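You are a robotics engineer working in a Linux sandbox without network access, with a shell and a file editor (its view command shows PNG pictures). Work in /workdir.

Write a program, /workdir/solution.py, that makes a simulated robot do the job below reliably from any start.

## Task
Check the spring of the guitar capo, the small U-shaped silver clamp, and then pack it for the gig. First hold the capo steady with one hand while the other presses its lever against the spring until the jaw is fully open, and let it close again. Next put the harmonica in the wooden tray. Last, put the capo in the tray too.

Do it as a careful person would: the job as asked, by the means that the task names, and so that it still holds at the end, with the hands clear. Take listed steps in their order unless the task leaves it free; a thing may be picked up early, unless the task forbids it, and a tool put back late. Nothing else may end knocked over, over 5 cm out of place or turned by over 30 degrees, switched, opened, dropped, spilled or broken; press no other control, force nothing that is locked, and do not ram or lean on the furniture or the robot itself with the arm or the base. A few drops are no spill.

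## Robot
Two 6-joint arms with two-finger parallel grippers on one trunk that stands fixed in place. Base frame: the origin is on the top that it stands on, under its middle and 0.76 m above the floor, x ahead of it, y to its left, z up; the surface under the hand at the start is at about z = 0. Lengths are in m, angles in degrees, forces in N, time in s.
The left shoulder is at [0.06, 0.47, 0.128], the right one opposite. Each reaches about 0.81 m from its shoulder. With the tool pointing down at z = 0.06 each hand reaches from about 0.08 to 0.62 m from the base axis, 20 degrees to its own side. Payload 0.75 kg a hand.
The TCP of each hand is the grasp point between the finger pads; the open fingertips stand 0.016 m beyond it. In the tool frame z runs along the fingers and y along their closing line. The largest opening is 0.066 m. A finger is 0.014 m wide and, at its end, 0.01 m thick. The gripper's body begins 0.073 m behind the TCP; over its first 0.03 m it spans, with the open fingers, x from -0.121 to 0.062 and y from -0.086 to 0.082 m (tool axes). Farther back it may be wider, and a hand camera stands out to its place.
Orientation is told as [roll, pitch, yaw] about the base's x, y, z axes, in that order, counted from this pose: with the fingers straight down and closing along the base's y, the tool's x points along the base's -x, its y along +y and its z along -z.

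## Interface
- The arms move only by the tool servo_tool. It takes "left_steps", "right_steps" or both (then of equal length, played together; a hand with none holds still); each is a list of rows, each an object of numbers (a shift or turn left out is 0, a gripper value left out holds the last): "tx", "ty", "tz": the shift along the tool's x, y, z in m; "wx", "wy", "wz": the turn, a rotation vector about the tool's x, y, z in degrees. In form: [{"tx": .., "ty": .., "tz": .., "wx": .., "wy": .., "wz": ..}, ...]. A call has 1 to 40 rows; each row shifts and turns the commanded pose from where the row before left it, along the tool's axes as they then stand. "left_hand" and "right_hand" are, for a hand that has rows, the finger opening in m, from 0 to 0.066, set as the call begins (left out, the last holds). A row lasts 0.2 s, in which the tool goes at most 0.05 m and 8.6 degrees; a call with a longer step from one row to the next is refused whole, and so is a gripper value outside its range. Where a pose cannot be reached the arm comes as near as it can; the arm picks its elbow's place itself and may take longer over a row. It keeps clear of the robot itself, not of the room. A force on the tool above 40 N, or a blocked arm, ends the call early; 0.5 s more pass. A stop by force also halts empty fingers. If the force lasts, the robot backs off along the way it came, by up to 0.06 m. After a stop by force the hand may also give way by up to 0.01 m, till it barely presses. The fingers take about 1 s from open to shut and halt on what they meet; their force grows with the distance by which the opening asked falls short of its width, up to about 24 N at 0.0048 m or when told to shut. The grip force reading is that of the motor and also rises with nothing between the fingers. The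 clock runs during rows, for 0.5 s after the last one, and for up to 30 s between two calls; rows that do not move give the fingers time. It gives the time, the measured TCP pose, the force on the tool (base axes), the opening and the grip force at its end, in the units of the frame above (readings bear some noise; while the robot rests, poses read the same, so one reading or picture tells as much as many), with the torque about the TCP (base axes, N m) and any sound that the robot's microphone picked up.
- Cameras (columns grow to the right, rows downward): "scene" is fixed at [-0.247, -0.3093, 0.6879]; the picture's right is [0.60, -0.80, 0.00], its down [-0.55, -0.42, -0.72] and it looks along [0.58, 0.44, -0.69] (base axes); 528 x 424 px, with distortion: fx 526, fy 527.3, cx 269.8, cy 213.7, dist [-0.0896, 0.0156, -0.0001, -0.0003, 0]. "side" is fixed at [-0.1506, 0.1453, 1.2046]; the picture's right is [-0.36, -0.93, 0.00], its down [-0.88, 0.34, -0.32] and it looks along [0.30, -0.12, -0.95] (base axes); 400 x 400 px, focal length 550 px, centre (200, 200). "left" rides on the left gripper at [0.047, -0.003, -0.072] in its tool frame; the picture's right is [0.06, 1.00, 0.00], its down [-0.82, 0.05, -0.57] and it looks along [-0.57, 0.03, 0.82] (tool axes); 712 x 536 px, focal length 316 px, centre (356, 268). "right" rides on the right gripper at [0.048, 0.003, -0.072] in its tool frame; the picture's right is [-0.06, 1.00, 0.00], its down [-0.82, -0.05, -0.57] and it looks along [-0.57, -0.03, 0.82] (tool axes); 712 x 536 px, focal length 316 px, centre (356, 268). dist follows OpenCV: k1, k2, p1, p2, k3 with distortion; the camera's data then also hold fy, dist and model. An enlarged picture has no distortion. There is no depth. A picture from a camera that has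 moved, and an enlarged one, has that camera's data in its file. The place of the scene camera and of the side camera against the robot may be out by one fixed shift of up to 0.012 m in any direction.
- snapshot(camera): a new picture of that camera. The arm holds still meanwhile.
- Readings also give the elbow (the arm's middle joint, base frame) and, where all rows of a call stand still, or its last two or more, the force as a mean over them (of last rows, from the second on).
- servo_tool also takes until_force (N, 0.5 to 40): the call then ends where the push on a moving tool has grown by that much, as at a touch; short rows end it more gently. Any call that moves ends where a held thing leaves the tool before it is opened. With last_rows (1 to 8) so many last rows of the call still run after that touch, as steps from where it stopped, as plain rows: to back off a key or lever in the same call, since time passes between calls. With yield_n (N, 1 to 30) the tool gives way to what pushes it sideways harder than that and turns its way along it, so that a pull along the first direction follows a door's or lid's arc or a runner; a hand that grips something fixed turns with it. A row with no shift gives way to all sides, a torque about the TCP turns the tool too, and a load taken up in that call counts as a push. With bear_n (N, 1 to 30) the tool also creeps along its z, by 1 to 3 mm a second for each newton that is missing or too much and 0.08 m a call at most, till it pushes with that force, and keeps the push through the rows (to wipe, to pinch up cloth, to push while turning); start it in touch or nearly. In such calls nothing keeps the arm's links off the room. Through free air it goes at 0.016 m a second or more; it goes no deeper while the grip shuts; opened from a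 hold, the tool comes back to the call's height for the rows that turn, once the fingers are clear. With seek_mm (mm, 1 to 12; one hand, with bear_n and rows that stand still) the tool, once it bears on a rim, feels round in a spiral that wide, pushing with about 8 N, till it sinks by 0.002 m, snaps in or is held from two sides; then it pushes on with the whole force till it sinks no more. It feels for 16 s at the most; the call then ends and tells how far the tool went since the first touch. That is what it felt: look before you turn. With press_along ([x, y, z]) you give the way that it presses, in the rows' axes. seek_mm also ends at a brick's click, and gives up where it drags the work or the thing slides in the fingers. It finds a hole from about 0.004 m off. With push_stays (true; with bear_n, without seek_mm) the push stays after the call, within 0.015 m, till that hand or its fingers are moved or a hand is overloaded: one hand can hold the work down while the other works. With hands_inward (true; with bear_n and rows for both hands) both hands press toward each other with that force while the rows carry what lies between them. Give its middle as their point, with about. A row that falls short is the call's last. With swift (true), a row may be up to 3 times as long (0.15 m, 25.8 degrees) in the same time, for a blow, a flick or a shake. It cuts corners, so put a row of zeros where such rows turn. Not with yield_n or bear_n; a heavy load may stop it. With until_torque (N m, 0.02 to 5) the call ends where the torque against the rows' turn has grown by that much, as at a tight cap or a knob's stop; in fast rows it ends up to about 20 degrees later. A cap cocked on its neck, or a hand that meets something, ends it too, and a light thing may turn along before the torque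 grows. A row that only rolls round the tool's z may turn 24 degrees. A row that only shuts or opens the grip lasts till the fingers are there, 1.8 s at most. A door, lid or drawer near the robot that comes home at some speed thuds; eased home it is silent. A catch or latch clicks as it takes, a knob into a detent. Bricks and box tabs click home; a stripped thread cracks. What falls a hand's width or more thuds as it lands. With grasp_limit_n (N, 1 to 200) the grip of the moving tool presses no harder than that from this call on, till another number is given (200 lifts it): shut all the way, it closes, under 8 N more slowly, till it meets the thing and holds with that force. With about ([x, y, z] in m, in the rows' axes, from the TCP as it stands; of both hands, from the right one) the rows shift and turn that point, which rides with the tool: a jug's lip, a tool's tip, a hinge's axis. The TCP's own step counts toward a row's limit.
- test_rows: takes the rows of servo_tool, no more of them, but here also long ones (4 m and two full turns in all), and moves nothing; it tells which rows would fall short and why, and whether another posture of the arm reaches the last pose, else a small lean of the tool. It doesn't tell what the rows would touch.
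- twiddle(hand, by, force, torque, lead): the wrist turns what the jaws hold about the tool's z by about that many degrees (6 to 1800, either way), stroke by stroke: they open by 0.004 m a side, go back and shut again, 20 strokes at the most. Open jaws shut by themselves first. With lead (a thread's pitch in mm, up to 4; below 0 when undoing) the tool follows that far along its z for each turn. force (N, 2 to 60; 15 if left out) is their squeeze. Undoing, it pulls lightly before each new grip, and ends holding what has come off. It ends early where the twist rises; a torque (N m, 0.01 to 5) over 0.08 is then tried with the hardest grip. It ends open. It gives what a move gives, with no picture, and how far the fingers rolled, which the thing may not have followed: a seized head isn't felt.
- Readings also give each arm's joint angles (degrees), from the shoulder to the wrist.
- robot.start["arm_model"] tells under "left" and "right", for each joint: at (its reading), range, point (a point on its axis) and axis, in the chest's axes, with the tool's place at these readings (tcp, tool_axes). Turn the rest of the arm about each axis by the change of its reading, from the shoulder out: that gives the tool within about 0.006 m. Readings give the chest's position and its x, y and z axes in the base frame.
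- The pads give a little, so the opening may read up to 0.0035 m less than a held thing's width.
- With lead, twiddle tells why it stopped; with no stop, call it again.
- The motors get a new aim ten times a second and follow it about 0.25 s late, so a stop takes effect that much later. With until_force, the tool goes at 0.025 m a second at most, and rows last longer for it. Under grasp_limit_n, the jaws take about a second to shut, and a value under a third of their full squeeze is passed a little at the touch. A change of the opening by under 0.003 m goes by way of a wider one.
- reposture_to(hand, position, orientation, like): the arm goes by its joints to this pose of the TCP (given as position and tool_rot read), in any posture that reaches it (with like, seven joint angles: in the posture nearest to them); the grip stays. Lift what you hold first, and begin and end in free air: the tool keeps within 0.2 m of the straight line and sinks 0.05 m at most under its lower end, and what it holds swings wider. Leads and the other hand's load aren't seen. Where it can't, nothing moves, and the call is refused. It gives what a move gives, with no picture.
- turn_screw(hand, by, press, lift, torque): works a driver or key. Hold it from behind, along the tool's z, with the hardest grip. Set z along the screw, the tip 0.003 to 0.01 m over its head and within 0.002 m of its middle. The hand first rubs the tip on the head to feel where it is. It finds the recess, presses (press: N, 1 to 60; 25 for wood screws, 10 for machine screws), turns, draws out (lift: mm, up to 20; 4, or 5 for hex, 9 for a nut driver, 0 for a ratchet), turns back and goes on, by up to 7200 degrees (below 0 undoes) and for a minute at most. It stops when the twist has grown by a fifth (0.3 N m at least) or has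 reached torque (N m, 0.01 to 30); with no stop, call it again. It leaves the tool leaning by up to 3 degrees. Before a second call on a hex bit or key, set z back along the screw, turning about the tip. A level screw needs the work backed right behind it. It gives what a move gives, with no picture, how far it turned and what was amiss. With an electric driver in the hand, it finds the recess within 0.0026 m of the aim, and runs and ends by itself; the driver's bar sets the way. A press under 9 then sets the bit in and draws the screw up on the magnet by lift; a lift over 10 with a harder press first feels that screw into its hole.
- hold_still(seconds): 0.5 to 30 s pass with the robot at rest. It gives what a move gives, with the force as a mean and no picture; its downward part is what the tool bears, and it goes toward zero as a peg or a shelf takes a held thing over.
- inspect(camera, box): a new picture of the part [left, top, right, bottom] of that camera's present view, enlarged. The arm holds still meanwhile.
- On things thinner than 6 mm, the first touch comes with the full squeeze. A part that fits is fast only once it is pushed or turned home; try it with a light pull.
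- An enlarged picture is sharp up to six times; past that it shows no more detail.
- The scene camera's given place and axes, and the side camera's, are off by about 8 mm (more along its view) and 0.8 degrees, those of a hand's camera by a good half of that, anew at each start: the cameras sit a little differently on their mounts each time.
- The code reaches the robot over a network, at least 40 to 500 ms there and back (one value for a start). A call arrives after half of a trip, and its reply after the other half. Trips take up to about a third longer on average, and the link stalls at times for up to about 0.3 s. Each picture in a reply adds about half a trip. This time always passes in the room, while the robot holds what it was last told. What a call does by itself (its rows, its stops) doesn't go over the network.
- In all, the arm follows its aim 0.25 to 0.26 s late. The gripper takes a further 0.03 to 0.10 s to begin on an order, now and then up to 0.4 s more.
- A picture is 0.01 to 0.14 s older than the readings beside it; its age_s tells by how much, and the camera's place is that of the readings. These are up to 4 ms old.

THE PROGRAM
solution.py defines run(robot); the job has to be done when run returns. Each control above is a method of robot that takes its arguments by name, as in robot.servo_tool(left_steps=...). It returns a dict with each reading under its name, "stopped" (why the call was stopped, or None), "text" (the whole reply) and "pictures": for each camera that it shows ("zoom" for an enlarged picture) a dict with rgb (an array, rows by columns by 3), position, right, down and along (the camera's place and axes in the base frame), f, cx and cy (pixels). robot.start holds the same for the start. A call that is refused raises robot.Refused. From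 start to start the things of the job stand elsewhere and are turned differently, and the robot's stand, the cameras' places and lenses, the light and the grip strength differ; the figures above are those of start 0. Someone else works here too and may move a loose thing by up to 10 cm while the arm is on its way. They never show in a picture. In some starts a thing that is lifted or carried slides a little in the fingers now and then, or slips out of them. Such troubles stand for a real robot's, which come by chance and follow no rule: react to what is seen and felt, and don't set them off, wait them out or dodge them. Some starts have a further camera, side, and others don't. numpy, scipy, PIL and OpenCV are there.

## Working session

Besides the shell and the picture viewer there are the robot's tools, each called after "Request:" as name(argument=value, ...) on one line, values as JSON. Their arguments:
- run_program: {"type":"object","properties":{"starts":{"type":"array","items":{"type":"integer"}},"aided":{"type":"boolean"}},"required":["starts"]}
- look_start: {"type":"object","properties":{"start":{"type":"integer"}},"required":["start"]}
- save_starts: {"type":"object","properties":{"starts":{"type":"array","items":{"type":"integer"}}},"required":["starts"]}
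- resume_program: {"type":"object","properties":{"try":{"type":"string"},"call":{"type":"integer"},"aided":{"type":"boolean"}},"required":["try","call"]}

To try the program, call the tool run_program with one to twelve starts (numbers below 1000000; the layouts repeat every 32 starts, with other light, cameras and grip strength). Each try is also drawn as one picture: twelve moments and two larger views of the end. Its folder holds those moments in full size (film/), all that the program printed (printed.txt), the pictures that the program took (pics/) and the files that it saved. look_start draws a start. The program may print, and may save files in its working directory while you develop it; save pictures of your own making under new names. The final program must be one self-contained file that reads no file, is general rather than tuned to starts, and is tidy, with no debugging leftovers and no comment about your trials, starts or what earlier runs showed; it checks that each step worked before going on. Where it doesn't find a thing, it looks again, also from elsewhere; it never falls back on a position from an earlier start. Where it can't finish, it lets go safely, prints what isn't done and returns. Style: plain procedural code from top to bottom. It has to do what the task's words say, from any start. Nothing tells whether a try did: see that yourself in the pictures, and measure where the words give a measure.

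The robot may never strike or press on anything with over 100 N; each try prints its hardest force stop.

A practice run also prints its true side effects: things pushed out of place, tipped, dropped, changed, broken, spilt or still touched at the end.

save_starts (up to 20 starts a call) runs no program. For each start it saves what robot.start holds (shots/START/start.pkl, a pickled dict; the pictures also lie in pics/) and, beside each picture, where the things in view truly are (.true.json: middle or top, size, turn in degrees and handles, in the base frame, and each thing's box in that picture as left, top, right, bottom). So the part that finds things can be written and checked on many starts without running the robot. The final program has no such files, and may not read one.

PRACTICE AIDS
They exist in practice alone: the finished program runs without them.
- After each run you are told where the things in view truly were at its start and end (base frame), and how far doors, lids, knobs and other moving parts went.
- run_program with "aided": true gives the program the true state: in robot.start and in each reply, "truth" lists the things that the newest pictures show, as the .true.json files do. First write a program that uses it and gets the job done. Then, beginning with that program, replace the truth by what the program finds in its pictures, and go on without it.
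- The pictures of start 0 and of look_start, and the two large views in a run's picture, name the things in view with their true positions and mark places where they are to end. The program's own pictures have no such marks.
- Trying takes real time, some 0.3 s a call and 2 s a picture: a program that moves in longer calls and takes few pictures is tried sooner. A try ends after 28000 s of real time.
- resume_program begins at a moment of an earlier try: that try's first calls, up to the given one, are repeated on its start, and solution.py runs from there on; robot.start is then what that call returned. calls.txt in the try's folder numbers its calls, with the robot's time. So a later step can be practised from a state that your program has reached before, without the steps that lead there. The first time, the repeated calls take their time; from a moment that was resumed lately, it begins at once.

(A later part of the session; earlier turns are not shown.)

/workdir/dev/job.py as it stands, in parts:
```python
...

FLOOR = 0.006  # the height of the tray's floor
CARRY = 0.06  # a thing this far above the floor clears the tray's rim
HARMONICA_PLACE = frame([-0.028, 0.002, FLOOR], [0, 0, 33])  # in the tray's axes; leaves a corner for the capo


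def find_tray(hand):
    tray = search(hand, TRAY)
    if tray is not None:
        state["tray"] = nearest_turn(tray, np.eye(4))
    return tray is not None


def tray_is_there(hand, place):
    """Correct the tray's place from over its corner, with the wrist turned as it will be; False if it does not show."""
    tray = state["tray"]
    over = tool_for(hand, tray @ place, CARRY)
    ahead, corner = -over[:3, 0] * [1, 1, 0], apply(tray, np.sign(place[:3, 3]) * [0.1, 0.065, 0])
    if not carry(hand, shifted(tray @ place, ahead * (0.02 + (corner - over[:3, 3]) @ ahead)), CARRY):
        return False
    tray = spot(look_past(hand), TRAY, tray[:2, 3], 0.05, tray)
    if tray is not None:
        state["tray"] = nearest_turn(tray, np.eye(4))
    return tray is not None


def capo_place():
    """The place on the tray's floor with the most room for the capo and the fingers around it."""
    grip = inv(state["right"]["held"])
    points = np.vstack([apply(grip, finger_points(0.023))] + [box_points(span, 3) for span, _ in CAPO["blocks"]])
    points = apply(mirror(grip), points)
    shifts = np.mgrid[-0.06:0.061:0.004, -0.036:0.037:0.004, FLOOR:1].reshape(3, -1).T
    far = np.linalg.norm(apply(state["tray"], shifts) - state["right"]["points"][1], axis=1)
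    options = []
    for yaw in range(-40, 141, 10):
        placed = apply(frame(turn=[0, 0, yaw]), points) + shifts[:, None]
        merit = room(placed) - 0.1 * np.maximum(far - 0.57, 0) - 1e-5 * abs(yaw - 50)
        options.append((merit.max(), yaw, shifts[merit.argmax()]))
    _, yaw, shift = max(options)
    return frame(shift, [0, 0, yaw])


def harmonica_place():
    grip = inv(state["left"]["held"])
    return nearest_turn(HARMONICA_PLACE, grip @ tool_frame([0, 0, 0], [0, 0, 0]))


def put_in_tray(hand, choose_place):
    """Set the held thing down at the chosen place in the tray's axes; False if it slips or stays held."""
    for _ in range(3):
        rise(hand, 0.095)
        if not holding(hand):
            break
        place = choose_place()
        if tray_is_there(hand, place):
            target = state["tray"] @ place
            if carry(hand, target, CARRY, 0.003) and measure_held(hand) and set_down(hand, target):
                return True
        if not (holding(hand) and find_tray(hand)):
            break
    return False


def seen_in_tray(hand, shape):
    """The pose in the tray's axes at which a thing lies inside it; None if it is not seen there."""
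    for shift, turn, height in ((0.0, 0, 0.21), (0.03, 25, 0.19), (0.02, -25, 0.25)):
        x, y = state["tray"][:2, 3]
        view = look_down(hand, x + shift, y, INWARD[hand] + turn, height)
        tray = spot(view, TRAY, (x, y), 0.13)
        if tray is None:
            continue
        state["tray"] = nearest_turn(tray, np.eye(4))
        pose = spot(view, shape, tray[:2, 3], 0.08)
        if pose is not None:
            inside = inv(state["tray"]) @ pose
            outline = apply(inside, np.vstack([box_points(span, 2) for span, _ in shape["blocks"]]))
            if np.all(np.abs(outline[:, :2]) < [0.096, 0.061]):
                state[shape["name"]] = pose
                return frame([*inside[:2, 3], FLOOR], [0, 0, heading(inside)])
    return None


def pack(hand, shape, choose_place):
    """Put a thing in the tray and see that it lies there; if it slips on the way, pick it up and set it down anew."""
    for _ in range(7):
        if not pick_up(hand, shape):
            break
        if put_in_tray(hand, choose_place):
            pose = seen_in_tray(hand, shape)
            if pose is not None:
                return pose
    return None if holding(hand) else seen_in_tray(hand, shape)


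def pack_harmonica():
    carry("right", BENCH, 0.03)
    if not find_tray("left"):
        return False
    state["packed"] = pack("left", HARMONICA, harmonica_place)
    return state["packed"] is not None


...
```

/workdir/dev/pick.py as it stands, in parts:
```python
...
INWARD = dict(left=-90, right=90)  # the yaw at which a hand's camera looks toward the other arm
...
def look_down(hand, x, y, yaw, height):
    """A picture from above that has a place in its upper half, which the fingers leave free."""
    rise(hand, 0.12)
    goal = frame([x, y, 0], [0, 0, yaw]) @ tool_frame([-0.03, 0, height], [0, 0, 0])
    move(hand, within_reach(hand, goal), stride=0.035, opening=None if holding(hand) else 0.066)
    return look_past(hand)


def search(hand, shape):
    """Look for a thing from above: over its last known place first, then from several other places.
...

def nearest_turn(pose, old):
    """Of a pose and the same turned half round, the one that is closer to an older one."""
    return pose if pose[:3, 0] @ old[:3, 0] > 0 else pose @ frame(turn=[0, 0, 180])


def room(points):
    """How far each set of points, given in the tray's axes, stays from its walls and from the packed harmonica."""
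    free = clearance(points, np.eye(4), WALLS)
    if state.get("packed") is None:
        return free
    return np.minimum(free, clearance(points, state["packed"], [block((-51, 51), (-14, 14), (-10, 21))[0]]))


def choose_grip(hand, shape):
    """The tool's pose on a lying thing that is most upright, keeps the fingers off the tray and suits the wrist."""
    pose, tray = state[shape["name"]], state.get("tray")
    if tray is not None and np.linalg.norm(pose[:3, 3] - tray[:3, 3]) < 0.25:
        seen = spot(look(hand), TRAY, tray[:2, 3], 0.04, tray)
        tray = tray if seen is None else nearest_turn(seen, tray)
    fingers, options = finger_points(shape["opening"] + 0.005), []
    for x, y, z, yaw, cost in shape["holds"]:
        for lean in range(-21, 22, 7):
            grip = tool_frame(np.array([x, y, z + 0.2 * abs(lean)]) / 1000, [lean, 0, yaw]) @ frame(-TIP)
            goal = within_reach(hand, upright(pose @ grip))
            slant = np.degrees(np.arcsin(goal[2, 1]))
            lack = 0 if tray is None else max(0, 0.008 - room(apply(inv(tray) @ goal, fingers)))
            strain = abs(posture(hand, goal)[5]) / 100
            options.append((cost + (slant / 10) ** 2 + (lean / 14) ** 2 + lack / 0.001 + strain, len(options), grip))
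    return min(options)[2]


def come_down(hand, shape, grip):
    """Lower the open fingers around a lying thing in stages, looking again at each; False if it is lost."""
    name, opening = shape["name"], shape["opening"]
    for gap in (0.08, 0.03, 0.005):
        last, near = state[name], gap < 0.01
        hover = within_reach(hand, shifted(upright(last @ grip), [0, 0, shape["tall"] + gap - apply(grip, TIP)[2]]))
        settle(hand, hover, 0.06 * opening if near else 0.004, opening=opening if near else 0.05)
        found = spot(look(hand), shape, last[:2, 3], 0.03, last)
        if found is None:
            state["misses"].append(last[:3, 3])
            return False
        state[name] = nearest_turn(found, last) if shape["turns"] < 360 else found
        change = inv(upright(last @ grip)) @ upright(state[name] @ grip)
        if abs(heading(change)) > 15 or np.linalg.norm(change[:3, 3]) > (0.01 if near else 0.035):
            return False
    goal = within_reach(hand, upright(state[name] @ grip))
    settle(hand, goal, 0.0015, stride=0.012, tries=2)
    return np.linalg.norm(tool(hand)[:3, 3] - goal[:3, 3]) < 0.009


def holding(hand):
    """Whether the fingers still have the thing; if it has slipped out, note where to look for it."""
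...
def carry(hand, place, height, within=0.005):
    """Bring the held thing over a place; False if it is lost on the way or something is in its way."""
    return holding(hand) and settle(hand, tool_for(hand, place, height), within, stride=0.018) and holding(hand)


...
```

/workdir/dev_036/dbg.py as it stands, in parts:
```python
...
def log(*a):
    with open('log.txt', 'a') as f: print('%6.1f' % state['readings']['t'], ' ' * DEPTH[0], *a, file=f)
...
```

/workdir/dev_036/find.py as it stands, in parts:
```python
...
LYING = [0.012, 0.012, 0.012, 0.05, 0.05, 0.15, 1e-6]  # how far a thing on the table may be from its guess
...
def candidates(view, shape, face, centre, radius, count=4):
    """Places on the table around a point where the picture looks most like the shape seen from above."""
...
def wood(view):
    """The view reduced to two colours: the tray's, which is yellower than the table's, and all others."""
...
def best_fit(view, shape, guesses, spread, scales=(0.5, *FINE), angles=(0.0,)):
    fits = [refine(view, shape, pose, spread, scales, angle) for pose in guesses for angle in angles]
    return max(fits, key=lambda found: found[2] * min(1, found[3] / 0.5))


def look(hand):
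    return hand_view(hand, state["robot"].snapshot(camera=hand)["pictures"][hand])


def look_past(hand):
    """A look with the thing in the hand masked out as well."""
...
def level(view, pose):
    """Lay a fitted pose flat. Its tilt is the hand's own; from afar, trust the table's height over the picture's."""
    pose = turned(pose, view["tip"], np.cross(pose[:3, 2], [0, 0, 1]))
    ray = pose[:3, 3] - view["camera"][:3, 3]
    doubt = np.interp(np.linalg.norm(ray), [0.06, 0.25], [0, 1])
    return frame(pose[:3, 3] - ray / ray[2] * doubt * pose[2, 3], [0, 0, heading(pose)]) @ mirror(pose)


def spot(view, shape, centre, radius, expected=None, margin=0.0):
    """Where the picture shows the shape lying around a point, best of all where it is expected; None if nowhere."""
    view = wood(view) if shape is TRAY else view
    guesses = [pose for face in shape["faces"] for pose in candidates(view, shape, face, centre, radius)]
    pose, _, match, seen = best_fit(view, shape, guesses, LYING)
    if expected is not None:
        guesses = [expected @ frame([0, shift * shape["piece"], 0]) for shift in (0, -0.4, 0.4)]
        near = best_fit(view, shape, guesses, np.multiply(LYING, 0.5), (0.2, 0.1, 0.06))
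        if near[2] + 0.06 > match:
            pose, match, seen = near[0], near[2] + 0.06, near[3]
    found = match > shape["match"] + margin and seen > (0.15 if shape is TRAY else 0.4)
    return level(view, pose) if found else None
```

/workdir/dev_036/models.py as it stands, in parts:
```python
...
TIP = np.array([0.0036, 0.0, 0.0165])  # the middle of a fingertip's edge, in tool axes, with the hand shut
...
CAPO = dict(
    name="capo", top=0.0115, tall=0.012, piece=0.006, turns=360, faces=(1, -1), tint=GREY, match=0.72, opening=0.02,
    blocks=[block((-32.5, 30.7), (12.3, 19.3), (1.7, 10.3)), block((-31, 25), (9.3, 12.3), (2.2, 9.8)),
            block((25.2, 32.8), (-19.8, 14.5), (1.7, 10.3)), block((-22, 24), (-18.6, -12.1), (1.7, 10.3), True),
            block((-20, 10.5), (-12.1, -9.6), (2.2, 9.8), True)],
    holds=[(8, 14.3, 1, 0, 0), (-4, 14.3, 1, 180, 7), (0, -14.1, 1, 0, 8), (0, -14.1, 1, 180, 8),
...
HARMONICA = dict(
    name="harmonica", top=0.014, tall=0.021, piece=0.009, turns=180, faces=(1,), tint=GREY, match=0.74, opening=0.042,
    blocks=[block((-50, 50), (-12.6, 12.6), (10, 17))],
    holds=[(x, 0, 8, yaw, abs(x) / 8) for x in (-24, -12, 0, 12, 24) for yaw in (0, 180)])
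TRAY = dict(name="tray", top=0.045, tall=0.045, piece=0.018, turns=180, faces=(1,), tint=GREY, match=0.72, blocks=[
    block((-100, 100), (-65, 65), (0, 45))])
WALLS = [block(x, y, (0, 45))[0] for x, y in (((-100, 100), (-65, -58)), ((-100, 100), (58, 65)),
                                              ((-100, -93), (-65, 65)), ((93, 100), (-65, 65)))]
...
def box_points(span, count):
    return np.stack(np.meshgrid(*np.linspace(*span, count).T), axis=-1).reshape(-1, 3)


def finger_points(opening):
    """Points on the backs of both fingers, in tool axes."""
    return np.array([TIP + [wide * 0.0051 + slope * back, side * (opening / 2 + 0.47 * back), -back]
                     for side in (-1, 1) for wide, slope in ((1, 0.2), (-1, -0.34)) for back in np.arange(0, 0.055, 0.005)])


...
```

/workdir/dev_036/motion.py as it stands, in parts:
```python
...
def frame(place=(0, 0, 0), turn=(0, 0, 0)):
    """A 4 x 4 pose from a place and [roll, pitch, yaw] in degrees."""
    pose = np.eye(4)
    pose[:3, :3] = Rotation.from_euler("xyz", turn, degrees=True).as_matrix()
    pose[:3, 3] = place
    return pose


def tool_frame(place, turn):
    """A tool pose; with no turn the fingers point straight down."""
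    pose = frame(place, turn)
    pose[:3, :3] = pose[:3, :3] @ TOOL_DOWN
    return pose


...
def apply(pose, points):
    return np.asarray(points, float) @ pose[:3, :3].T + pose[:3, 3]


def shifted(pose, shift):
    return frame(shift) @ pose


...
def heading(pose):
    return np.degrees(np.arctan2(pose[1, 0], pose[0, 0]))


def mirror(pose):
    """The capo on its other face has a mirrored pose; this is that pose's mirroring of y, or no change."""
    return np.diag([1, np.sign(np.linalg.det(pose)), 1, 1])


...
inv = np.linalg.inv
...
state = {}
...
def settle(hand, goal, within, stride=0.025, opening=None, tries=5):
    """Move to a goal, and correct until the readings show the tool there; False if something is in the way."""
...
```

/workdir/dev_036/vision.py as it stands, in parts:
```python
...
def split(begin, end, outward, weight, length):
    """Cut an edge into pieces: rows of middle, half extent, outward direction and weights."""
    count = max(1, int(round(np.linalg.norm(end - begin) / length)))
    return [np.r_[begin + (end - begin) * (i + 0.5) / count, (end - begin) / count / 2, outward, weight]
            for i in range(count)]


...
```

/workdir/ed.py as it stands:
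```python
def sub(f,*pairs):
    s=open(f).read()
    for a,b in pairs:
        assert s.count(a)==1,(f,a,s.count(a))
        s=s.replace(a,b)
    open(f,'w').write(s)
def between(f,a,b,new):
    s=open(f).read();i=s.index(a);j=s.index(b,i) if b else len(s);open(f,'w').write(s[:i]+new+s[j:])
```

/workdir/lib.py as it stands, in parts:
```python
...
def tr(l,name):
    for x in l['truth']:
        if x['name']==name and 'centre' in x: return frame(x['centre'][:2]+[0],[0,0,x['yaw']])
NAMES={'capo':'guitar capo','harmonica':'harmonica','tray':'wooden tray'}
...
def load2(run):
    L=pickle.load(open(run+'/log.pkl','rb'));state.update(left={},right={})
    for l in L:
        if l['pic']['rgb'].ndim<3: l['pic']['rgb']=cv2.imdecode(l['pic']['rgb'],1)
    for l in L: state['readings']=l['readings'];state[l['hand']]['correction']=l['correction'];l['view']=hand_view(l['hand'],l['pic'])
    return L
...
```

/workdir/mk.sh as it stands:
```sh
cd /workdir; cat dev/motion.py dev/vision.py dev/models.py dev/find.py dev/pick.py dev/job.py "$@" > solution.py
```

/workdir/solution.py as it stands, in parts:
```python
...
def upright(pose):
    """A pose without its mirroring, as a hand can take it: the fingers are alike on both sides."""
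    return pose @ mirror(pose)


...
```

View /workdir/start0/pics/000_side.png

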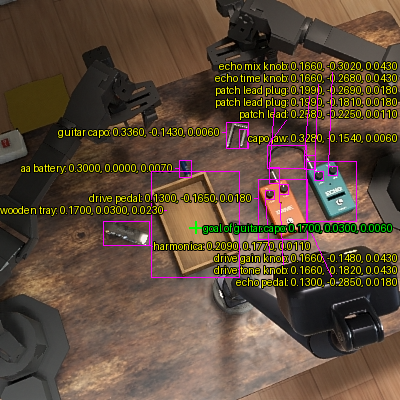

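```bash
cd /workdir && python - <<'EOF'
from ed import *
between('dev/find.py','def spot(',None,'''def sight(view, shape, centre, radius, expected=None, margin=0.0):
    """The pose in which the picture shows the shape around a point, best of all where it is expected; None if in none."""
    view = wood(view) if shape is TRAY else view
    guesses = [pose for face in shape["faces"] for pose in candidates(view, shape, face, centre, radius)]
    pose, _, match, seen = best_fit(view, shape, guesses, LYING)
    if expected is not None:
        guesses = [expected @ frame([0, shift * shape["piece"], 0]) for shift in (0, -0.4, 0.4)]
        near = best_fit(view, shape, guesses, np.multiply(LYING, 0.5), (0.2, 0.1, 0.06))
        if near[2] + 0.06 > match:
            pose, match, seen = near[0], near[2] + 0.06, near[3]
    if match < shape["match"] + margin or seen < (0.15 if shape is TRAY else 0.4):
        return None
    return nearest_turn(pose, np.eye(4)) if shape is TRAY else pose


def spot(view, shape, centre, radius, expected=None, margin=0.0):
    """Where the picture shows the shape lying on the table; None if nowhere."""
    pose = sight(view, shape, centre, radius, expected, margin)
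    return None if pose is None else level(view, pose)


def against_tray(view, tray, pose):
    """A thing's flat pose in the tray's axes, from the poses in which one picture shows the two."""
    eye, inside = apply(inv(tray), view["camera"][:3, 3]), inv(tray) @ pose
    ray = inside[:3, 3] - eye
    return frame(eye + ray * (FLOOR - eye[2]) / ray[2], [0, 0, heading(inside)]) @ mirror(pose)
''')
sub('dev/pick.py',('''def nearest_turn(pose, old):
    """Of a pose and the same turned half round, the one that is closer to an older one."""
    return pose if pose[:3, 0] @ old[:3, 0] > 0 else pose @ frame(turn=[0, 0, 180])


''',''))
sub('dev/motion.py',('''def mirror(pose):''','''def nearest_turn(pose, old):
    """Of a pose and the same turned half round, the one that is closer to an older one."""
    return pose if pose[:3, 0] @ old[:3, 0] > 0 else pose @ frame(turn=[0, 0, 180])


def mirror(pose):'''))
sub('dev/models.py',('''WALLS = [''','''FLOOR = 0.006  # the height of the tray's floor
WALLS = ['''))
sub('dev/job.py',('''FLOOR = 0.006  # the height of the tray's floor
''',''),
('frame([-0.028, 0.002, FLOOR], [0, 0, 33])  # in the tray\'s axes; leaves a corner for the capo','frame([-0.032, 0.001, FLOOR], [0, 0, 41])  # in the tray\'s axes; leaves one end for the capo'))
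between('dev/job.py','def find_tray','def harmonica_place','''def tray_is_there(hand, place):
    """Correct the tray's place from beside a place in it, with the wrist turned as it will be; False if it is gone."""
    tray = state["tray"]
    if not carry(hand, tray @ shifted(place, [0, -0.03 - place[1, 3], 0]), CARRY):
        return False
    tray = spot(look_past(hand), TRAY, tray[:2, 3], 0.05, tray)
    if tray is not None:
        state["tray"] = tray
    return tray is not None


def capo_place():
    """The place with the most room for the capo and the fingers, with the hand's camera looking across the tray."""
    grip = mirror(state["right"]["held"]) @ inv(state["right"]["held"])
    body = np.vstack([box_points(span, 3) for span, _ in CAPO["blocks"]])
    points = np.vstack([apply(grip, finger_points(0.023)), apply(mirror(state["right"]["held"]), body)])
    shifts = np.mgrid[-0.068:0.069:0.004, -0.036:0.037:0.004, FLOOR:1].reshape(3, -1).T
    far = np.linalg.norm(apply(state["tray"], shifts) - state["right"]["points"][1], axis=1)
    options = []
    for facing in range(80, 131, 10):
        yaw = facing - heading(grip @ tool_frame([0, 0, 0], [0, 0, 0]))
        placed = apply(frame(turn=[0, 0, yaw]), points) + shifts[:, None]
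        merit = room(placed) - 0.1 * np.maximum(far - 0.57, 0) - 3e-5 * abs(facing - 105)
        options.append((merit.max(), yaw, shifts[merit.argmax()]))
    _, yaw, shift = max(options)
    return frame(shift, [0, 0, yaw])


''')
between('dev/job.py','def seen_in_tray','def pack(','''def seen_in_tray(hand, shape):
    """The pose in the tray's axes at which a thing lies inside it; None if it is not seen there."""
    for shift, turn, height in ((0.0, 0, 0.21), (0.03, 25, 0.19), (0.02, -25, 0.25)):
        x, y = state["tray"][:2, 3]
        view = look_down(hand, x + shift, y, INWARD[hand] + turn, height)
        tray = sight(view, TRAY, (x, y), 0.13)
        pose = None if tray is None else sight(view, shape, tray[:2, 3], 0.08)
        if pose is None:
            continue
        state["tray"], inside = level(view, tray), against_tray(view, tray, pose)
        outline = apply(inside, np.vstack([box_points(span, 2) for span, _ in shape["blocks"]]))
        if np.all(np.abs(outline[:, :2]) < [0.097, 0.062]):
            state[shape["name"]] = state["tray"] @ inside
            return inside
    return None


''')
sub('dev/job.py',('''        if not (holding(hand) and find_tray(hand)):''','''        if not holding(hand) or search(hand, TRAY) is None:'''),
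('''    if not find_tray("left"):''','''    if search("left", TRAY) is None:'''),
('''        find_tray("left")
''','''        search("left", TRAY)
'''))
between('dev/pick.py','def choose_grip','    fingers, options =','''def by_tray(pose):
    return "tray" in state and np.all(np.abs((inv(state["tray"]) @ pose)[:2, 3]) < [0.18, 0.145])


def choose_grip(hand, shape):
    """The tool's pose on a lying thing that is most upright, keeps the fingers off the tray and suits the wrist."""
    pose, tray = state[shape["name"]], state.get("tray")
    if by_tray(pose):
        view = look(hand)
        seen = sight(view, TRAY, tray[:2, 3], 0.04, tray), sight(view, shape, pose[:2, 3], 0.03, pose)
        if seen[0] is not None and seen[1] is not None:
            inside = against_tray(view, seen[0], nearest_turn(seen[1], pose))
            tray = shifted(pose, [0, 0, FLOOR / 2]) @ mirror(pose) @ mirror(inside) @ inv(inside)
''')
sub('dev/pick.py',('''        settle(hand, hover, 0.06 * opening if near else 0.004, opening=opening if near else 0.05)
''','''        narrow = near or (by_tray(last) and apply(hover, TIP)[2] < TRAY["tall"] + 0.015)
        settle(hand, hover, 0.06 * opening if near else 0.004, opening=opening if narrow else 0.05)
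'''))
EOF
cat > t51.py <<'EOF'
exec(open('lib.py').read())
import re,sys
for d in sorted(glob.glob('runs/03[56]_*')):
    if not os.path.exists(d+'/log.pkl'): continue
    idx=[];on=None
    for l in open(d+'/log.txt'):
        if '> seen_in_tray' in l: on=l.split()[-1]
        if '< seen_in_tray' in l: on=None
        if on and 'FIT' in l and (int(l.split()[2]),on) not in idx: idx.append((int(l.split()[2]),on))
    L=load2(d);out=[]
    for i,n in idx:
        l=L[i];sh=dict(capo=CAPO,harmonica=HARMONICA)[n];T=tr(l,'wooden tray');t=tr(l,NAMES[n])
        if T is None or t is None: continue
        a=sight(l['view'],TRAY,T[:2,3],0.13);b=None if a is None else sight(l['view'],sh,a[:2,3],0.08)
        if b is None: out.append(n[0]+' None');continue
        ins=against_tray(l['view'],a,b);old=inv(level(l['view'],a))@level(l['view'],b);tt=(inv(T)@t)[:2,3]
        out.append('%s new(%.0f %.0f) old(%.0f %.0f)'%(n[0],*(1e3*(ins[:2,3]-tt)),*(1e3*(old[:2,3]-tt))))
    print(d[5:],*out,flush=True)
EOF
python t51.py
```

```text
035_start12 h new(-0 0) old(-2 6) c new(-0 -0) old(-7 -5)
035_start22 h new(-0 1) old(4 -9) c new(-1 1) old(4 -18) c new(-2 0) old(-6 1)
035_start25 h new(-1 3) old(1 6) c new(-1 -0) old(4 -8)
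035_start26 h new(3 1) old(-10 5) c new(-0 1) old(9 -11)
035_start27 h new(1 -1) old(3 3) c new(-0 2) old(9 -23) c new(-1 2) old(1 -6)
035_start28 h new(-1 2) old(3 -1) c new(-1 2) old(7 -22) c new(-1 1) old(-6 1)
035_start29 h new(-1 2) old(6 2) c new(0 1) old(4 -21)
035_start30 h new(-6 -3) old(-3 -5) c new(-1 2) old(1 -15)
035_start31 h new(-1 -0) old(3 9) c new(0 1) old(-6 -15)
035_start6 h new(-2 1) old(5 2) c new(0 3) old(20 -5) c new(-1 1) old(5 -4)
036_start26 h new(3 1) old(-10 7) c new(-1 0) old(4 -9)
036_start27 h new(-0 -1) old(3 5)
036_start6 h new(1 3) old(3 -1) c new(-1 1) old(26 -22) c new(-2 1) old(9 3) c new(-2 1) old(27 -9) c None c None c None c None c new(-7 6) old(18 -5) c new(-6 -3) old(2 9)
036_start63 h new(0 -1) old(1 11) c new(0 1) old(-2 -10)
```

```bash
cd /workdir && python - <<'EOF'
from ed import *
sub('dev/pick.py',('''            inside = against_tray(view, seen[0], nearest_turn(seen[1], pose))
            tray = shifted(pose, [0, 0, FLOOR / 2]) @ mirror(pose) @ mirror(inside) @ inv(inside)
''','''            tray = upright(pose) @ inv(upright(against_tray(view, seen[0], nearest_turn(seen[1], pose))))
'''))
EOF
sh mk.sh dev/dbg.py && python -m pyflakes solution.py 2>/dev/null | grep -v redefinition | head; python -c "import solution" && echo ok
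```

```text
ok
```

Request:
run_program(starts=[6,31,27,38,20,12], aided=true)

```text
start 6: the program ran to its end; ended at 258 s after 119 calls; force stops 0; side effects: none; picture: runs/037_start6/film.png
truly, at the start (base frame, m): guitar capo middle [0.384, -0.078, 0.006], turned -34.0 degrees; capo jaw middle [0.376, -0.089, 0.006], turned to -0.0 degrees (shut 0.0, open 25.0); harmonica middle [0.178, 0.319, 0.011], turned -17.0 degrees; wooden tray top [0.22, 0.03, 0.006], turned 0.0 degrees; drive gain knob middle [0.216, -0.148, 0.043], turned to 135.0 degrees (shut 0.0, open 270.0); drive tone knob middle [0.216, -0.182, 0.043], turned to 135.0 degrees (shut 0.0, open 270.0); wooden tray middle [0.22, 0.03, 0.023], turned 0.0 degrees; aa battery middle [0.35, 0.0, 0.007], turned 0.0 degrees; patch lead plug middle [0.249, -0.181, 0.018], turned -90.0 degrees; drive pedal footswitch middle [0.144, -0.165, 0.046], slid to -0.0 (shut 0.0, open 0.002); drive pedal middle [0.18, -0.165, 0.018], turned -90.0 degrees; patch lead middle [0.308, -0.225, 0.011]; power strip switch middle [0.552, 0.365, 0.04], turned to 12.0 degrees (shut -12.0, open 12.0); echo time knob middle [0.216, -0.268, 0.043], turned to 135.0 degrees (shut 0.0, open 270.0); patch lead plug middle [0.249, -0.269, 0.018], turned -90.0 degrees; echo mix knob middle [0.216, -0.302, 0.043], turned to 135.0 degrees (shut 0.0, open 270.0)
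truly, at the end (base frame, m): guitar capo middle [0.296, 0.03, 0.012], turned 88.0 degrees; capo jaw middle [0.31, 0.029, 0.012], turned to -0.0 degrees (shut 0.0, open 25.0); harmonica middle [0.197, 0.023, 0.017], turned 41.0 degrees; wooden tray top [0.223, 0.031, 0.006], turned 0.0 degrees; patch lead middle [0.308, -0.225, 0.011]; patch lead plug middle [0.249, -0.269, 0.018], turned -90.0 degrees; echo time knob middle [0.216, -0.268, 0.043], turned to 135.0 degrees (shut 0.0, open 270.0); patch lead plug middle [0.249, -0.181, 0.018], turned -90.0 degrees; drive tone knob middle [0.216, -0.182, 0.043], turned to 135.0 degrees (shut 0.0, open 270.0); echo mix knob middle [0.216, -0.302, 0.043], turned to 135.0 degrees (shut 0.0, open 270.0); drive gain knob middle [0.216, -0.148, 0.043], turned to 135.0 degrees (shut 0.0, open 270.0); echo pedal middle [0.18, -0.285, 0.018], turned -90.0 degrees; pick tin middle [0.32, 0.52, 0.012], turned 0.0 degrees; guitar pick middle [0.305, 0.519, 0.005], turned 0.0 degrees; guitar pick middle [0.335, 0.521, 0.005], turned -180.0 degrees; drive pedal middle [0.18, -0.165, 0.018], turned -90.0 degrees
truly, parts that move: capo jaw turns from 0 (shut) to 25 (open) degrees: -0 at the start, -0 to 25 on the way, -0 at the end; drive gain knob turns from 0 (shut) to 270 (open) degrees: 135 at the start, 135 to 135 on the way, 135 at the end; drive tone knob turns from 0 (shut) to 270 (open) degrees: 135 at the start, 135 to 135 on the way, 135 at the end; drive pedal footswitch slides from 0 (shut) to 2 (open) mm: -0 at the start, -0 to -0 on the way, -0 at the end; power strip switch turns from -12 (shut) to 12 (open) degrees: 12 at the start, 12 to 12 on the way, 12 at the end; echo time knob turns from 0 (shut) to 270 (open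) degrees: 135 at the start, 135 to 135 on the way, 135 at the end; echo mix knob turns from 0 (shut) to 270 (open) degrees: 135 at the start, 135 to 135 on the way, 135 at the end; echo pedal footswitch slides from 0 (shut) to 2 (open) mm: -0 at the start, -0 to -0 on the way, -0 at the end
All done.

start 31: the program ran to its end; ended at 277 s after 114 calls; force stops 0; side effects: none; picture: runs/037_start31/film.png
truly, at the start (base frame, m): guitar capo middle [0.362, -0.129, 0.006], turned 92.0 degrees; capo jaw middle [0.377, -0.128, 0.006], turned to -0.0 degrees (shut 0.0, open 25.0); harmonica middle [0.238, 0.194, 0.011], turned 135.0 degrees; wooden tray top [0.17, 0.03, 0.006], turned 0.0 degrees; patch lead middle [0.258, -0.225, 0.011]; patch lead plug middle [0.199, -0.181, 0.018], turned -90.0 degrees; drive gain knob middle [0.166, -0.148, 0.043], turned to 135.0 degrees (shut 0.0, open 270.0); drive tone knob middle [0.166, -0.182, 0.043], turned to 135.0 degrees (shut 0.0, open 270.0); aa battery middle [0.3, 0.0, 0.007], turned 0.0 degrees; patch lead plug middle [0.199, -0.269, 0.018], turned -90.0 degrees; echo time knob middle [0.166, -0.268, 0.043], turned to 135.0 degrees (shut 0.0, open 270.0); drive pedal middle [0.13, -0.165, 0.018], turned -90.0 degrees; echo mix knob middle [0.166, -0.302, 0.043], turned to 135.0 degrees (shut 0.0, open 270.0); drive pedal footswitch middle [0.094, -0.165, 0.046], slid to -0.0 (shut 0.0, open 0.002); wooden tray middle [0.17, 0.03, 0.023], turned 0.0 degrees; echo pedal middle [0.13, -0.285, 0.018], turned -90.0 degrees
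truly, at the end (base frame, m): guitar capo middle [0.221, 0.028, 0.012], turned 128.0 degrees; capo jaw middle [0.232, 0.036, 0.012], turned to -0.0 degrees (shut 0.0, open 25.0); harmonica middle [0.141, 0.032, 0.017], turned -138.0 degrees; wooden tray top [0.17, 0.03, 0.006], turned 0.0 degrees; patch lead middle [0.258, -0.225, 0.011]; patch lead plug middle [0.199, -0.269, 0.018], turned -90.0 degrees; patch lead plug middle [0.199, -0.181, 0.018], turned -90.0 degrees; echo time knob middle [0.166, -0.268, 0.043], turned to 135.0 degrees (shut 0.0, open 270.0); echo mix knob middle [0.166, -0.302, 0.043], turned to 135.0 degrees (shut 0.0, open 270.0); drive tone knob middle [0.166, -0.182, 0.043], turned to 135.0 degrees (shut 0.0, open 270.0); pick tin middle [0.27, 0.52, 0.012], turned 0.0 degrees; drive gain knob middle [0.166, -0.148, 0.043], turned to 135.0 degrees (shut 0.0, open 270.0); guitar pick middle [0.285, 0.521, 0.005], turned -180.0 degrees; guitar pick middle [0.255, 0.519, 0.005], turned 0.0 degrees; echo pedal middle [0.13, -0.285, 0.018], turned -90.0 degrees; drive pedal middle [0.13, -0.165, 0.018], turned -90.0 degrees
truly, parts that move: capo jaw turns from 0 (shut) to 25 (open) degrees: -0 at the start, -0 to 25 on the way, -0 at the end; drive gain knob turns from 0 (shut) to 270 (open) degrees: 135 at the start, 135 to 135 on the way, 135 at the end; drive tone knob turns from 0 (shut) to 270 (open) degrees: 135 at the start, 135 to 135 on the way, 135 at the end; echo time knob turns from 0 (shut) to 270 (open) degrees: 135 at the start, 135 to 135 on the way, 135 at the end; echo mix knob turns from 0 (shut) to 270 (open) degrees: 135 at the start, 135 to 135 on the way, 135 at the end; drive pedal footswitch slides from 0 (shut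) to 2 (open) mm: -0 at the start, -0 to -0 on the way, -0 at the end; echo pedal footswitch slides from 0 (shut) to 2 (open) mm: -0 at the start, -0 to -0 on the way, -0 at the end; power strip switch turns from -12 (shut) to 12 (open) degrees: 12 at the start, 12 to 12 on the way, 12 at the end
All done.

start 27: the program ran to its end; ended at 242 s after 110 calls; force stops 0; side effects: none; picture: runs/037_start27/film.png
truly, at the start (base frame, m): guitar capo middle [0.424, -0.167, 0.006], turned 146.0 degrees; capo jaw middle [0.432, -0.155, 0.006], turned to -0.0 degrees (shut 0.0, open 25.0); harmonica middle [0.259, 0.17, 0.011], turned 88.0 degrees; wooden tray top [0.22, -0.02, 0.006], turned 0.0 degrees; patch lead middle [0.308, -0.275, 0.011]; patch lead plug middle [0.249, -0.231, 0.018], turned -90.0 degrees; drive tone knob middle [0.216, -0.232, 0.043], turned to 135.0 degrees (shut 0.0, open 270.0); drive gain knob middle [0.216, -0.198, 0.043], turned to 135.0 degrees (shut 0.0, open 270.0); patch lead plug middle [0.249, -0.319, 0.018], turned -90.0 degrees; echo time knob middle [0.216, -0.318, 0.043], turned to 135.0 degrees (shut 0.0, open 270.0); aa battery middle [0.35, -0.05, 0.007], turned 0.0 degrees; wooden tray middle [0.22, -0.02, 0.023], turned 0.0 degrees; echo mix knob middle [0.216, -0.352, 0.043], turned to 135.0 degrees (shut 0.0, open 270.0); drive pedal middle [0.18, -0.215, 0.018], turned -90.0 degrees; echo pedal middle [0.18, -0.335, 0.018], turned -90.0 degrees; echo pedal footswitch middle [0.144, -0.335, 0.046], slid to -0.0 (shut 0.0, open 0.002)
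truly, at the end (base frame, m): guitar capo middle [0.306, -0.011, 0.012], turned 90.0 degrees; capo jaw middle [0.32, -0.011, 0.012], turned to -0.0 degrees (shut 0.0, open 25.0); harmonica middle [0.208, -0.024, 0.017], turned -139.0 degrees; wooden tray top [0.232, -0.019, 0.006], turned -1.0 degrees; patch lead middle [0.308, -0.275, 0.011]; patch lead plug middle [0.249, -0.231, 0.018], turned -90.0 degrees; drive tone knob middle [0.216, -0.232, 0.043], turned to 135.0 degrees (shut 0.0, open 270.0); drive gain knob middle [0.216, -0.198, 0.043], turned to 135.0 degrees (shut 0.0, open 270.0); patch lead plug middle [0.249, -0.319, 0.018], turned -90.0 degrees; echo time knob middle [0.216, -0.318, 0.043], turned to 135.0 degrees (shut 0.0, open 270.0); pick tin middle [0.32, 0.47, 0.012], turned 0.0 degrees; guitar pick middle [0.305, 0.469, 0.005], turned 0.0 degrees; echo mix knob middle [0.216, -0.352, 0.043], turned to 135.0 degrees (shut 0.0, open 270.0); guitar pick middle [0.335, 0.471, 0.005], turned -180.0 degrees; drive pedal middle [0.18, -0.215, 0.018], turned -90.0 degrees; aa battery middle [0.357, -0.048, 0.007], turned -1.0 degrees
truly, parts that move: capo jaw turns from 0 (shut) to 25 (open) degrees: -0 at the start, -0 to 25 on the way, -0 at the end; drive tone knob turns from 0 (shut) to 270 (open) degrees: 135 at the start, 135 to 135 on the way, 135 at the end; drive gain knob turns from 0 (shut) to 270 (open) degrees: 135 at the start, 135 to 135 on the way, 135 at the end; echo time knob turns from 0 (shut) to 270 (open) degrees: 135 at the start, 135 to 135 on the way, 135 at the end; echo mix knob turns from 0 (shut) to 270 (open) degrees: 135 at the start, 135 to 135 on the way, 135 at the end; echo pedal footswitch slides from 0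 (shut) to 2 (open) mm: -0 at the start, -0 to -0 on the way, -0 at the end; drive pedal footswitch slides from 0 (shut) to 2 (open) mm: -0 at the start, -0 to -0 on the way, -0 at the end; power strip switch turns from -12 (shut) to 12 (open) degrees: 12 at the start, 12 to 12 on the way, 12 at the end
All done.

start 38: the program ran to its end; ended at 701 s after 315 calls; force stops 0; side effects: none; picture: runs/037_start38/film.png
truly, at the start (base frame, m): guitar capo middle [0.384, -0.078, 0.006], turned -34.0 degrees; capo jaw middle [0.376, -0.089, 0.006], turned to -0.0 degrees (shut 0.0, open 25.0); harmonica middle [0.178, 0.319, 0.011], turned -17.0 degrees; wooden tray top [0.22, 0.03, 0.006], turned 0.0 degrees; drive gain knob middle [0.216, -0.148, 0.043], turned to 135.0 degrees (shut 0.0, open 270.0); drive tone knob middle [0.216, -0.182, 0.043], turned to 135.0 degrees (shut 0.0, open 270.0); patch lead plug middle [0.249, -0.181, 0.018], turned -90.0 degrees; aa battery middle [0.35, 0.0, 0.007], turned 0.0 degrees; patch lead middle [0.308, -0.225, 0.011]; drive pedal middle [0.18, -0.165, 0.018], turned -90.0 degrees; drive pedal footswitch middle [0.144, -0.165, 0.046], slid to -0.0 (shut 0.0, open 0.002); echo time knob middle [0.216, -0.268, 0.043], turned to 135.0 degrees (shut 0.0, open 270.0); wooden tray middle [0.22, 0.03, 0.023], turned 0.0 degrees; patch lead plug middle [0.249, -0.269, 0.018], turned -90.0 degrees; echo mix knob middle [0.216, -0.302, 0.043], turned to 135.0 degrees (shut 0.0, open 270.0); echo pedal middle [0.18, -0.285, 0.018], turned -90.0 degrees
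truly, at the end (base frame, m): guitar capo middle [0.282, 0.022, 0.012], turned 120.0 degrees; capo jaw middle [0.294, 0.028, 0.012], turned to -0.0 degrees (shut 0.0, open 25.0); harmonica middle [0.191, 0.027, 0.017], turned 41.0 degrees; wooden tray top [0.22, 0.03, 0.006], turned 0.0 degrees; patch lead middle [0.308, -0.225, 0.011]; patch lead plug middle [0.249, -0.269, 0.018], turned -90.0 degrees; echo time knob middle [0.216, -0.268, 0.043], turned to 135.0 degrees (shut 0.0, open 270.0); patch lead plug middle [0.249, -0.181, 0.018], turned -90.0 degrees; drive tone knob middle [0.216, -0.182, 0.043], turned to 135.0 degrees (shut 0.0, open 270.0); echo mix knob middle [0.216, -0.302, 0.043], turned to 135.0 degrees (shut 0.0, open 270.0); drive gain knob middle [0.216, -0.148, 0.043], turned to 135.0 degrees (shut 0.0, open 270.0); echo pedal middle [0.18, -0.285, 0.018], turned -90.0 degrees; pick tin middle [0.32, 0.52, 0.012], turned 0.0 degrees; guitar pick middle [0.305, 0.519, 0.005], turned 0.0 degrees; drive pedal middle [0.18, -0.165, 0.018], turned -90.0 degrees; guitar pick middle [0.335, 0.521, 0.005], turned -180.0 degrees
truly, parts that move: capo jaw turns from 0 (shut) to 25 (open) degrees: -0 at the start, -0 to 25 on the way, -0 at the end; drive gain knob turns from 0 (shut) to 270 (open) degrees: 135 at the start, 135 to 135 on the way, 135 at the end; drive tone knob turns from 0 (shut) to 270 (open) degrees: 135 at the start, 135 to 135 on the way, 135 at the end; drive pedal footswitch slides from 0 (shut) to 2 (open) mm: -0 at the start, -0 to -0 on the way, -0 at the end; echo time knob turns from 0 (shut) to 270 (open) degrees: 135 at the start, 135 to 135 on the way, 135 at the end; echo mix knob turns from 0 (shut) to 270 (open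) degrees: 135 at the start, 135 to 135 on the way, 135 at the end; echo pedal footswitch slides from 0 (shut) to 2 (open) mm: -0 at the start, -0 to -0 on the way, -0 at the end; power strip switch turns from -12 (shut) to 12 (open) degrees: 12 at the start, 12 to 12 on the way, 12 at the end
All done.

start 20: the program ran to its end; ended at 259 s after 102 calls; force stops 0; side effects: none; picture: runs/037_start20/film.png
truly, at the start (base frame, m): guitar capo middle [0.388, -0.054, 0.006], turned 63.0 degrees; capo jaw middle [0.4, -0.061, 0.006], turned to -0.0 degrees (shut 0.0, open 25.0); harmonica middle [0.288, 0.238, 0.011], turned -130.0 degrees; wooden tray top [0.17, 0.03, 0.006], turned 0.0 degrees; aa battery middle [0.3, 0.0, 0.007], turned 0.0 degrees; drive gain knob middle [0.166, -0.148, 0.043], turned to 135.0 degrees (shut 0.0, open 270.0); patch lead plug middle [0.199, -0.181, 0.018], turned -90.0 degrees; patch lead middle [0.258, -0.225, 0.011]; drive tone knob middle [0.166, -0.182, 0.043], turned to 135.0 degrees (shut 0.0, open 270.0); wooden tray middle [0.17, 0.03, 0.023], turned 0.0 degrees; power strip switch middle [0.502, 0.365, 0.04], turned to 12.0 degrees (shut -12.0, open 12.0); drive pedal middle [0.13, -0.165, 0.018], turned -90.0 degrees; patch lead plug middle [0.199, -0.269, 0.018], turned -90.0 degrees; drive pedal footswitch middle [0.094, -0.165, 0.046], slid to -0.0 (shut 0.0, open 0.002); echo time knob middle [0.166, -0.268, 0.043], turned to 135.0 degrees (shut 0.0, open 270.0); echo mix knob middle [0.166, -0.302, 0.043], turned to 135.0 degrees (shut 0.0, open 270.0)
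truly, at the end (base frame, m): guitar capo middle [0.218, 0.02, 0.012], turned 128.0 degrees; capo jaw middle [0.229, 0.028, 0.012], turned to -0.0 degrees (shut 0.0, open 25.0); harmonica middle [0.136, 0.026, 0.017], turned 40.0 degrees; wooden tray top [0.169, 0.027, 0.006], turned -1.0 degrees; patch lead middle [0.258, -0.225, 0.011]; patch lead plug middle [0.199, -0.269, 0.018], turned -90.0 degrees; power strip switch middle [0.502, 0.365, 0.04], turned to 12.0 degrees (shut -12.0, open 12.0); patch lead plug middle [0.199, -0.181, 0.018], turned -90.0 degrees; echo time knob middle [0.166, -0.268, 0.043], turned to 135.0 degrees (shut 0.0, open 270.0); drive tone knob middle [0.166, -0.182, 0.043], turned to 135.0 degrees (shut 0.0, open 270.0); echo mix knob middle [0.166, -0.302, 0.043], turned to 135.0 degrees (shut 0.0, open 270.0); drive gain knob middle [0.166, -0.148, 0.043], turned to 135.0 degrees (shut 0.0, open 270.0); pick tin middle [0.27, 0.52, 0.012], turned 0.0 degrees; echo pedal middle [0.13, -0.285, 0.018], turned -90.0 degrees; aa battery middle [0.3, 0.0, 0.007], turned 0.0 degrees; drive pedal middle [0.13, -0.165, 0.018], turned -90.0 degrees
truly, parts that move: capo jaw turns from 0 (shut) to 25 (open) degrees: -0 at the start, -0 to 25 on the way, -0 at the end; drive gain knob turns from 0 (shut) to 270 (open) degrees: 135 at the start, 135 to 135 on the way, 135 at the end; drive tone knob turns from 0 (shut) to 270 (open) degrees: 135 at the start, 135 to 135 on the way, 135 at the end; power strip switch turns from -12 (shut) to 12 (open) degrees: 12 at the start, 12 to 12 on the way, 12 at the end; drive pedal footswitch slides from 0 (shut) to 2 (open) mm: -0 at the start, -0 to -0 on the way, -0 at the end; echo time knob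 turns from 0 (shut) to 270 (open) degrees: 135 at the start, 135 to 135 on the way, 135 at the end; echo mix knob turns from 0 (shut) to 270 (open) degrees: 135 at the start, 135 to 135 on the way, 135 at the end; echo pedal footswitch slides from 0 (shut) to 2 (open) mm: -0 at the start, -0 to -0 on the way, -0 at the end
All done.

start 12: the program ran to its end; ended at 274 s after 107 calls; force stops 0; side effects: none; picture: runs/037_start12/film.png
truly, at the start (base frame, m): guitar capo middle [0.418, -0.18, 0.006], turned -119.0 degrees; capo jaw middle [0.405, -0.173, 0.006], turned to -0.0 degrees (shut 0.0, open 25.0); harmonica middle [0.096, 0.249, 0.011], turned -54.0 degrees; wooden tray top [0.17, 0.03, 0.006], turned 0.0 degrees; patch lead middle [0.258, -0.225, 0.011]; patch lead plug middle [0.199, -0.181, 0.018], turned -90.0 degrees; drive gain knob middle [0.166, -0.148, 0.043], turned to 135.0 degrees (shut 0.0, open 270.0); drive tone knob middle [0.166, -0.182, 0.043], turned to 135.0 degrees (shut 0.0, open 270.0); aa battery middle [0.3, 0.0, 0.007], turned 0.0 degrees; patch lead plug middle [0.199, -0.269, 0.018], turned -90.0 degrees; echo time knob middle [0.166, -0.268, 0.043], turned to 135.0 degrees (shut 0.0, open 270.0); drive pedal middle [0.13, -0.165, 0.018], turned -90.0 degrees; echo mix knob middle [0.166, -0.302, 0.043], turned to 135.0 degrees (shut 0.0, open 270.0); power strip switch middle [0.502, 0.365, 0.04], turned to 12.0 degrees (shut -12.0, open 12.0); wooden tray middle [0.17, 0.03, 0.023], turned 0.0 degrees; echo pedal middle [0.13, -0.285, 0.018], turned -90.0 degrees
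truly, at the end (base frame, m): guitar capo middle [0.219, 0.025, 0.012], turned 131.0 degrees; capo jaw middle [0.23, 0.034, 0.012], turned to -0.0 degrees (shut 0.0, open 25.0); harmonica middle [0.139, 0.029, 0.017], turned 41.0 degrees; wooden tray top [0.17, 0.03, 0.006], turned 0.0 degrees; patch lead middle [0.258, -0.225, 0.011]; patch lead plug middle [0.199, -0.269, 0.018], turned -90.0 degrees; power strip switch middle [0.502, 0.365, 0.04], turned to 12.0 degrees (shut -12.0, open 12.0); patch lead plug middle [0.199, -0.181, 0.018], turned -90.0 degrees; echo time knob middle [0.166, -0.268, 0.043], turned to 135.0 degrees (shut 0.0, open 270.0); drive tone knob middle [0.166, -0.182, 0.043], turned to 135.0 degrees (shut 0.0, open 270.0); echo mix knob middle [0.166, -0.302, 0.043], turned to 135.0 degrees (shut 0.0, open 270.0); pick tin middle [0.27, 0.52, 0.012], turned 0.0 degrees; drive gain knob middle [0.166, -0.148, 0.043], turned to 135.0 degrees (shut 0.0, open 270.0); guitar pick middle [0.285, 0.521, 0.005], turned -180.0 degrees; guitar pick middle [0.255, 0.519, 0.005], turned 0.0 degrees; echo pedal middle [0.13, -0.285, 0.018], turned -90.0 degrees
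truly, parts that move: capo jaw turns from 0 (shut) to 25 (open) degrees: -0 at the start, -0 to 25 on the way, -0 at the end; drive gain knob turns from 0 (shut) to 270 (open) degrees: 135 at the start, 135 to 135 on the way, 135 at the end; drive tone knob turns from 0 (shut) to 270 (open) degrees: 135 at the start, 135 to 135 on the way, 135 at the end; echo time knob turns from 0 (shut) to 270 (open) degrees: 135 at the start, 135 to 135 on the way, 135 at the end; echo mix knob turns from 0 (shut) to 270 (open) degrees: 135 at the start, 135 to 135 on the way, 135 at the end; power strip switch turns from -12 (shut) to 12 (open) degrees: 12 at the start, 12 to 12 on the way, 12 at the end; drive pedal footswitch slides from 0 (shut) to 2 (open) mm: -0 at the start, -0 to -0 on the way, -0 at the end
All done.
```

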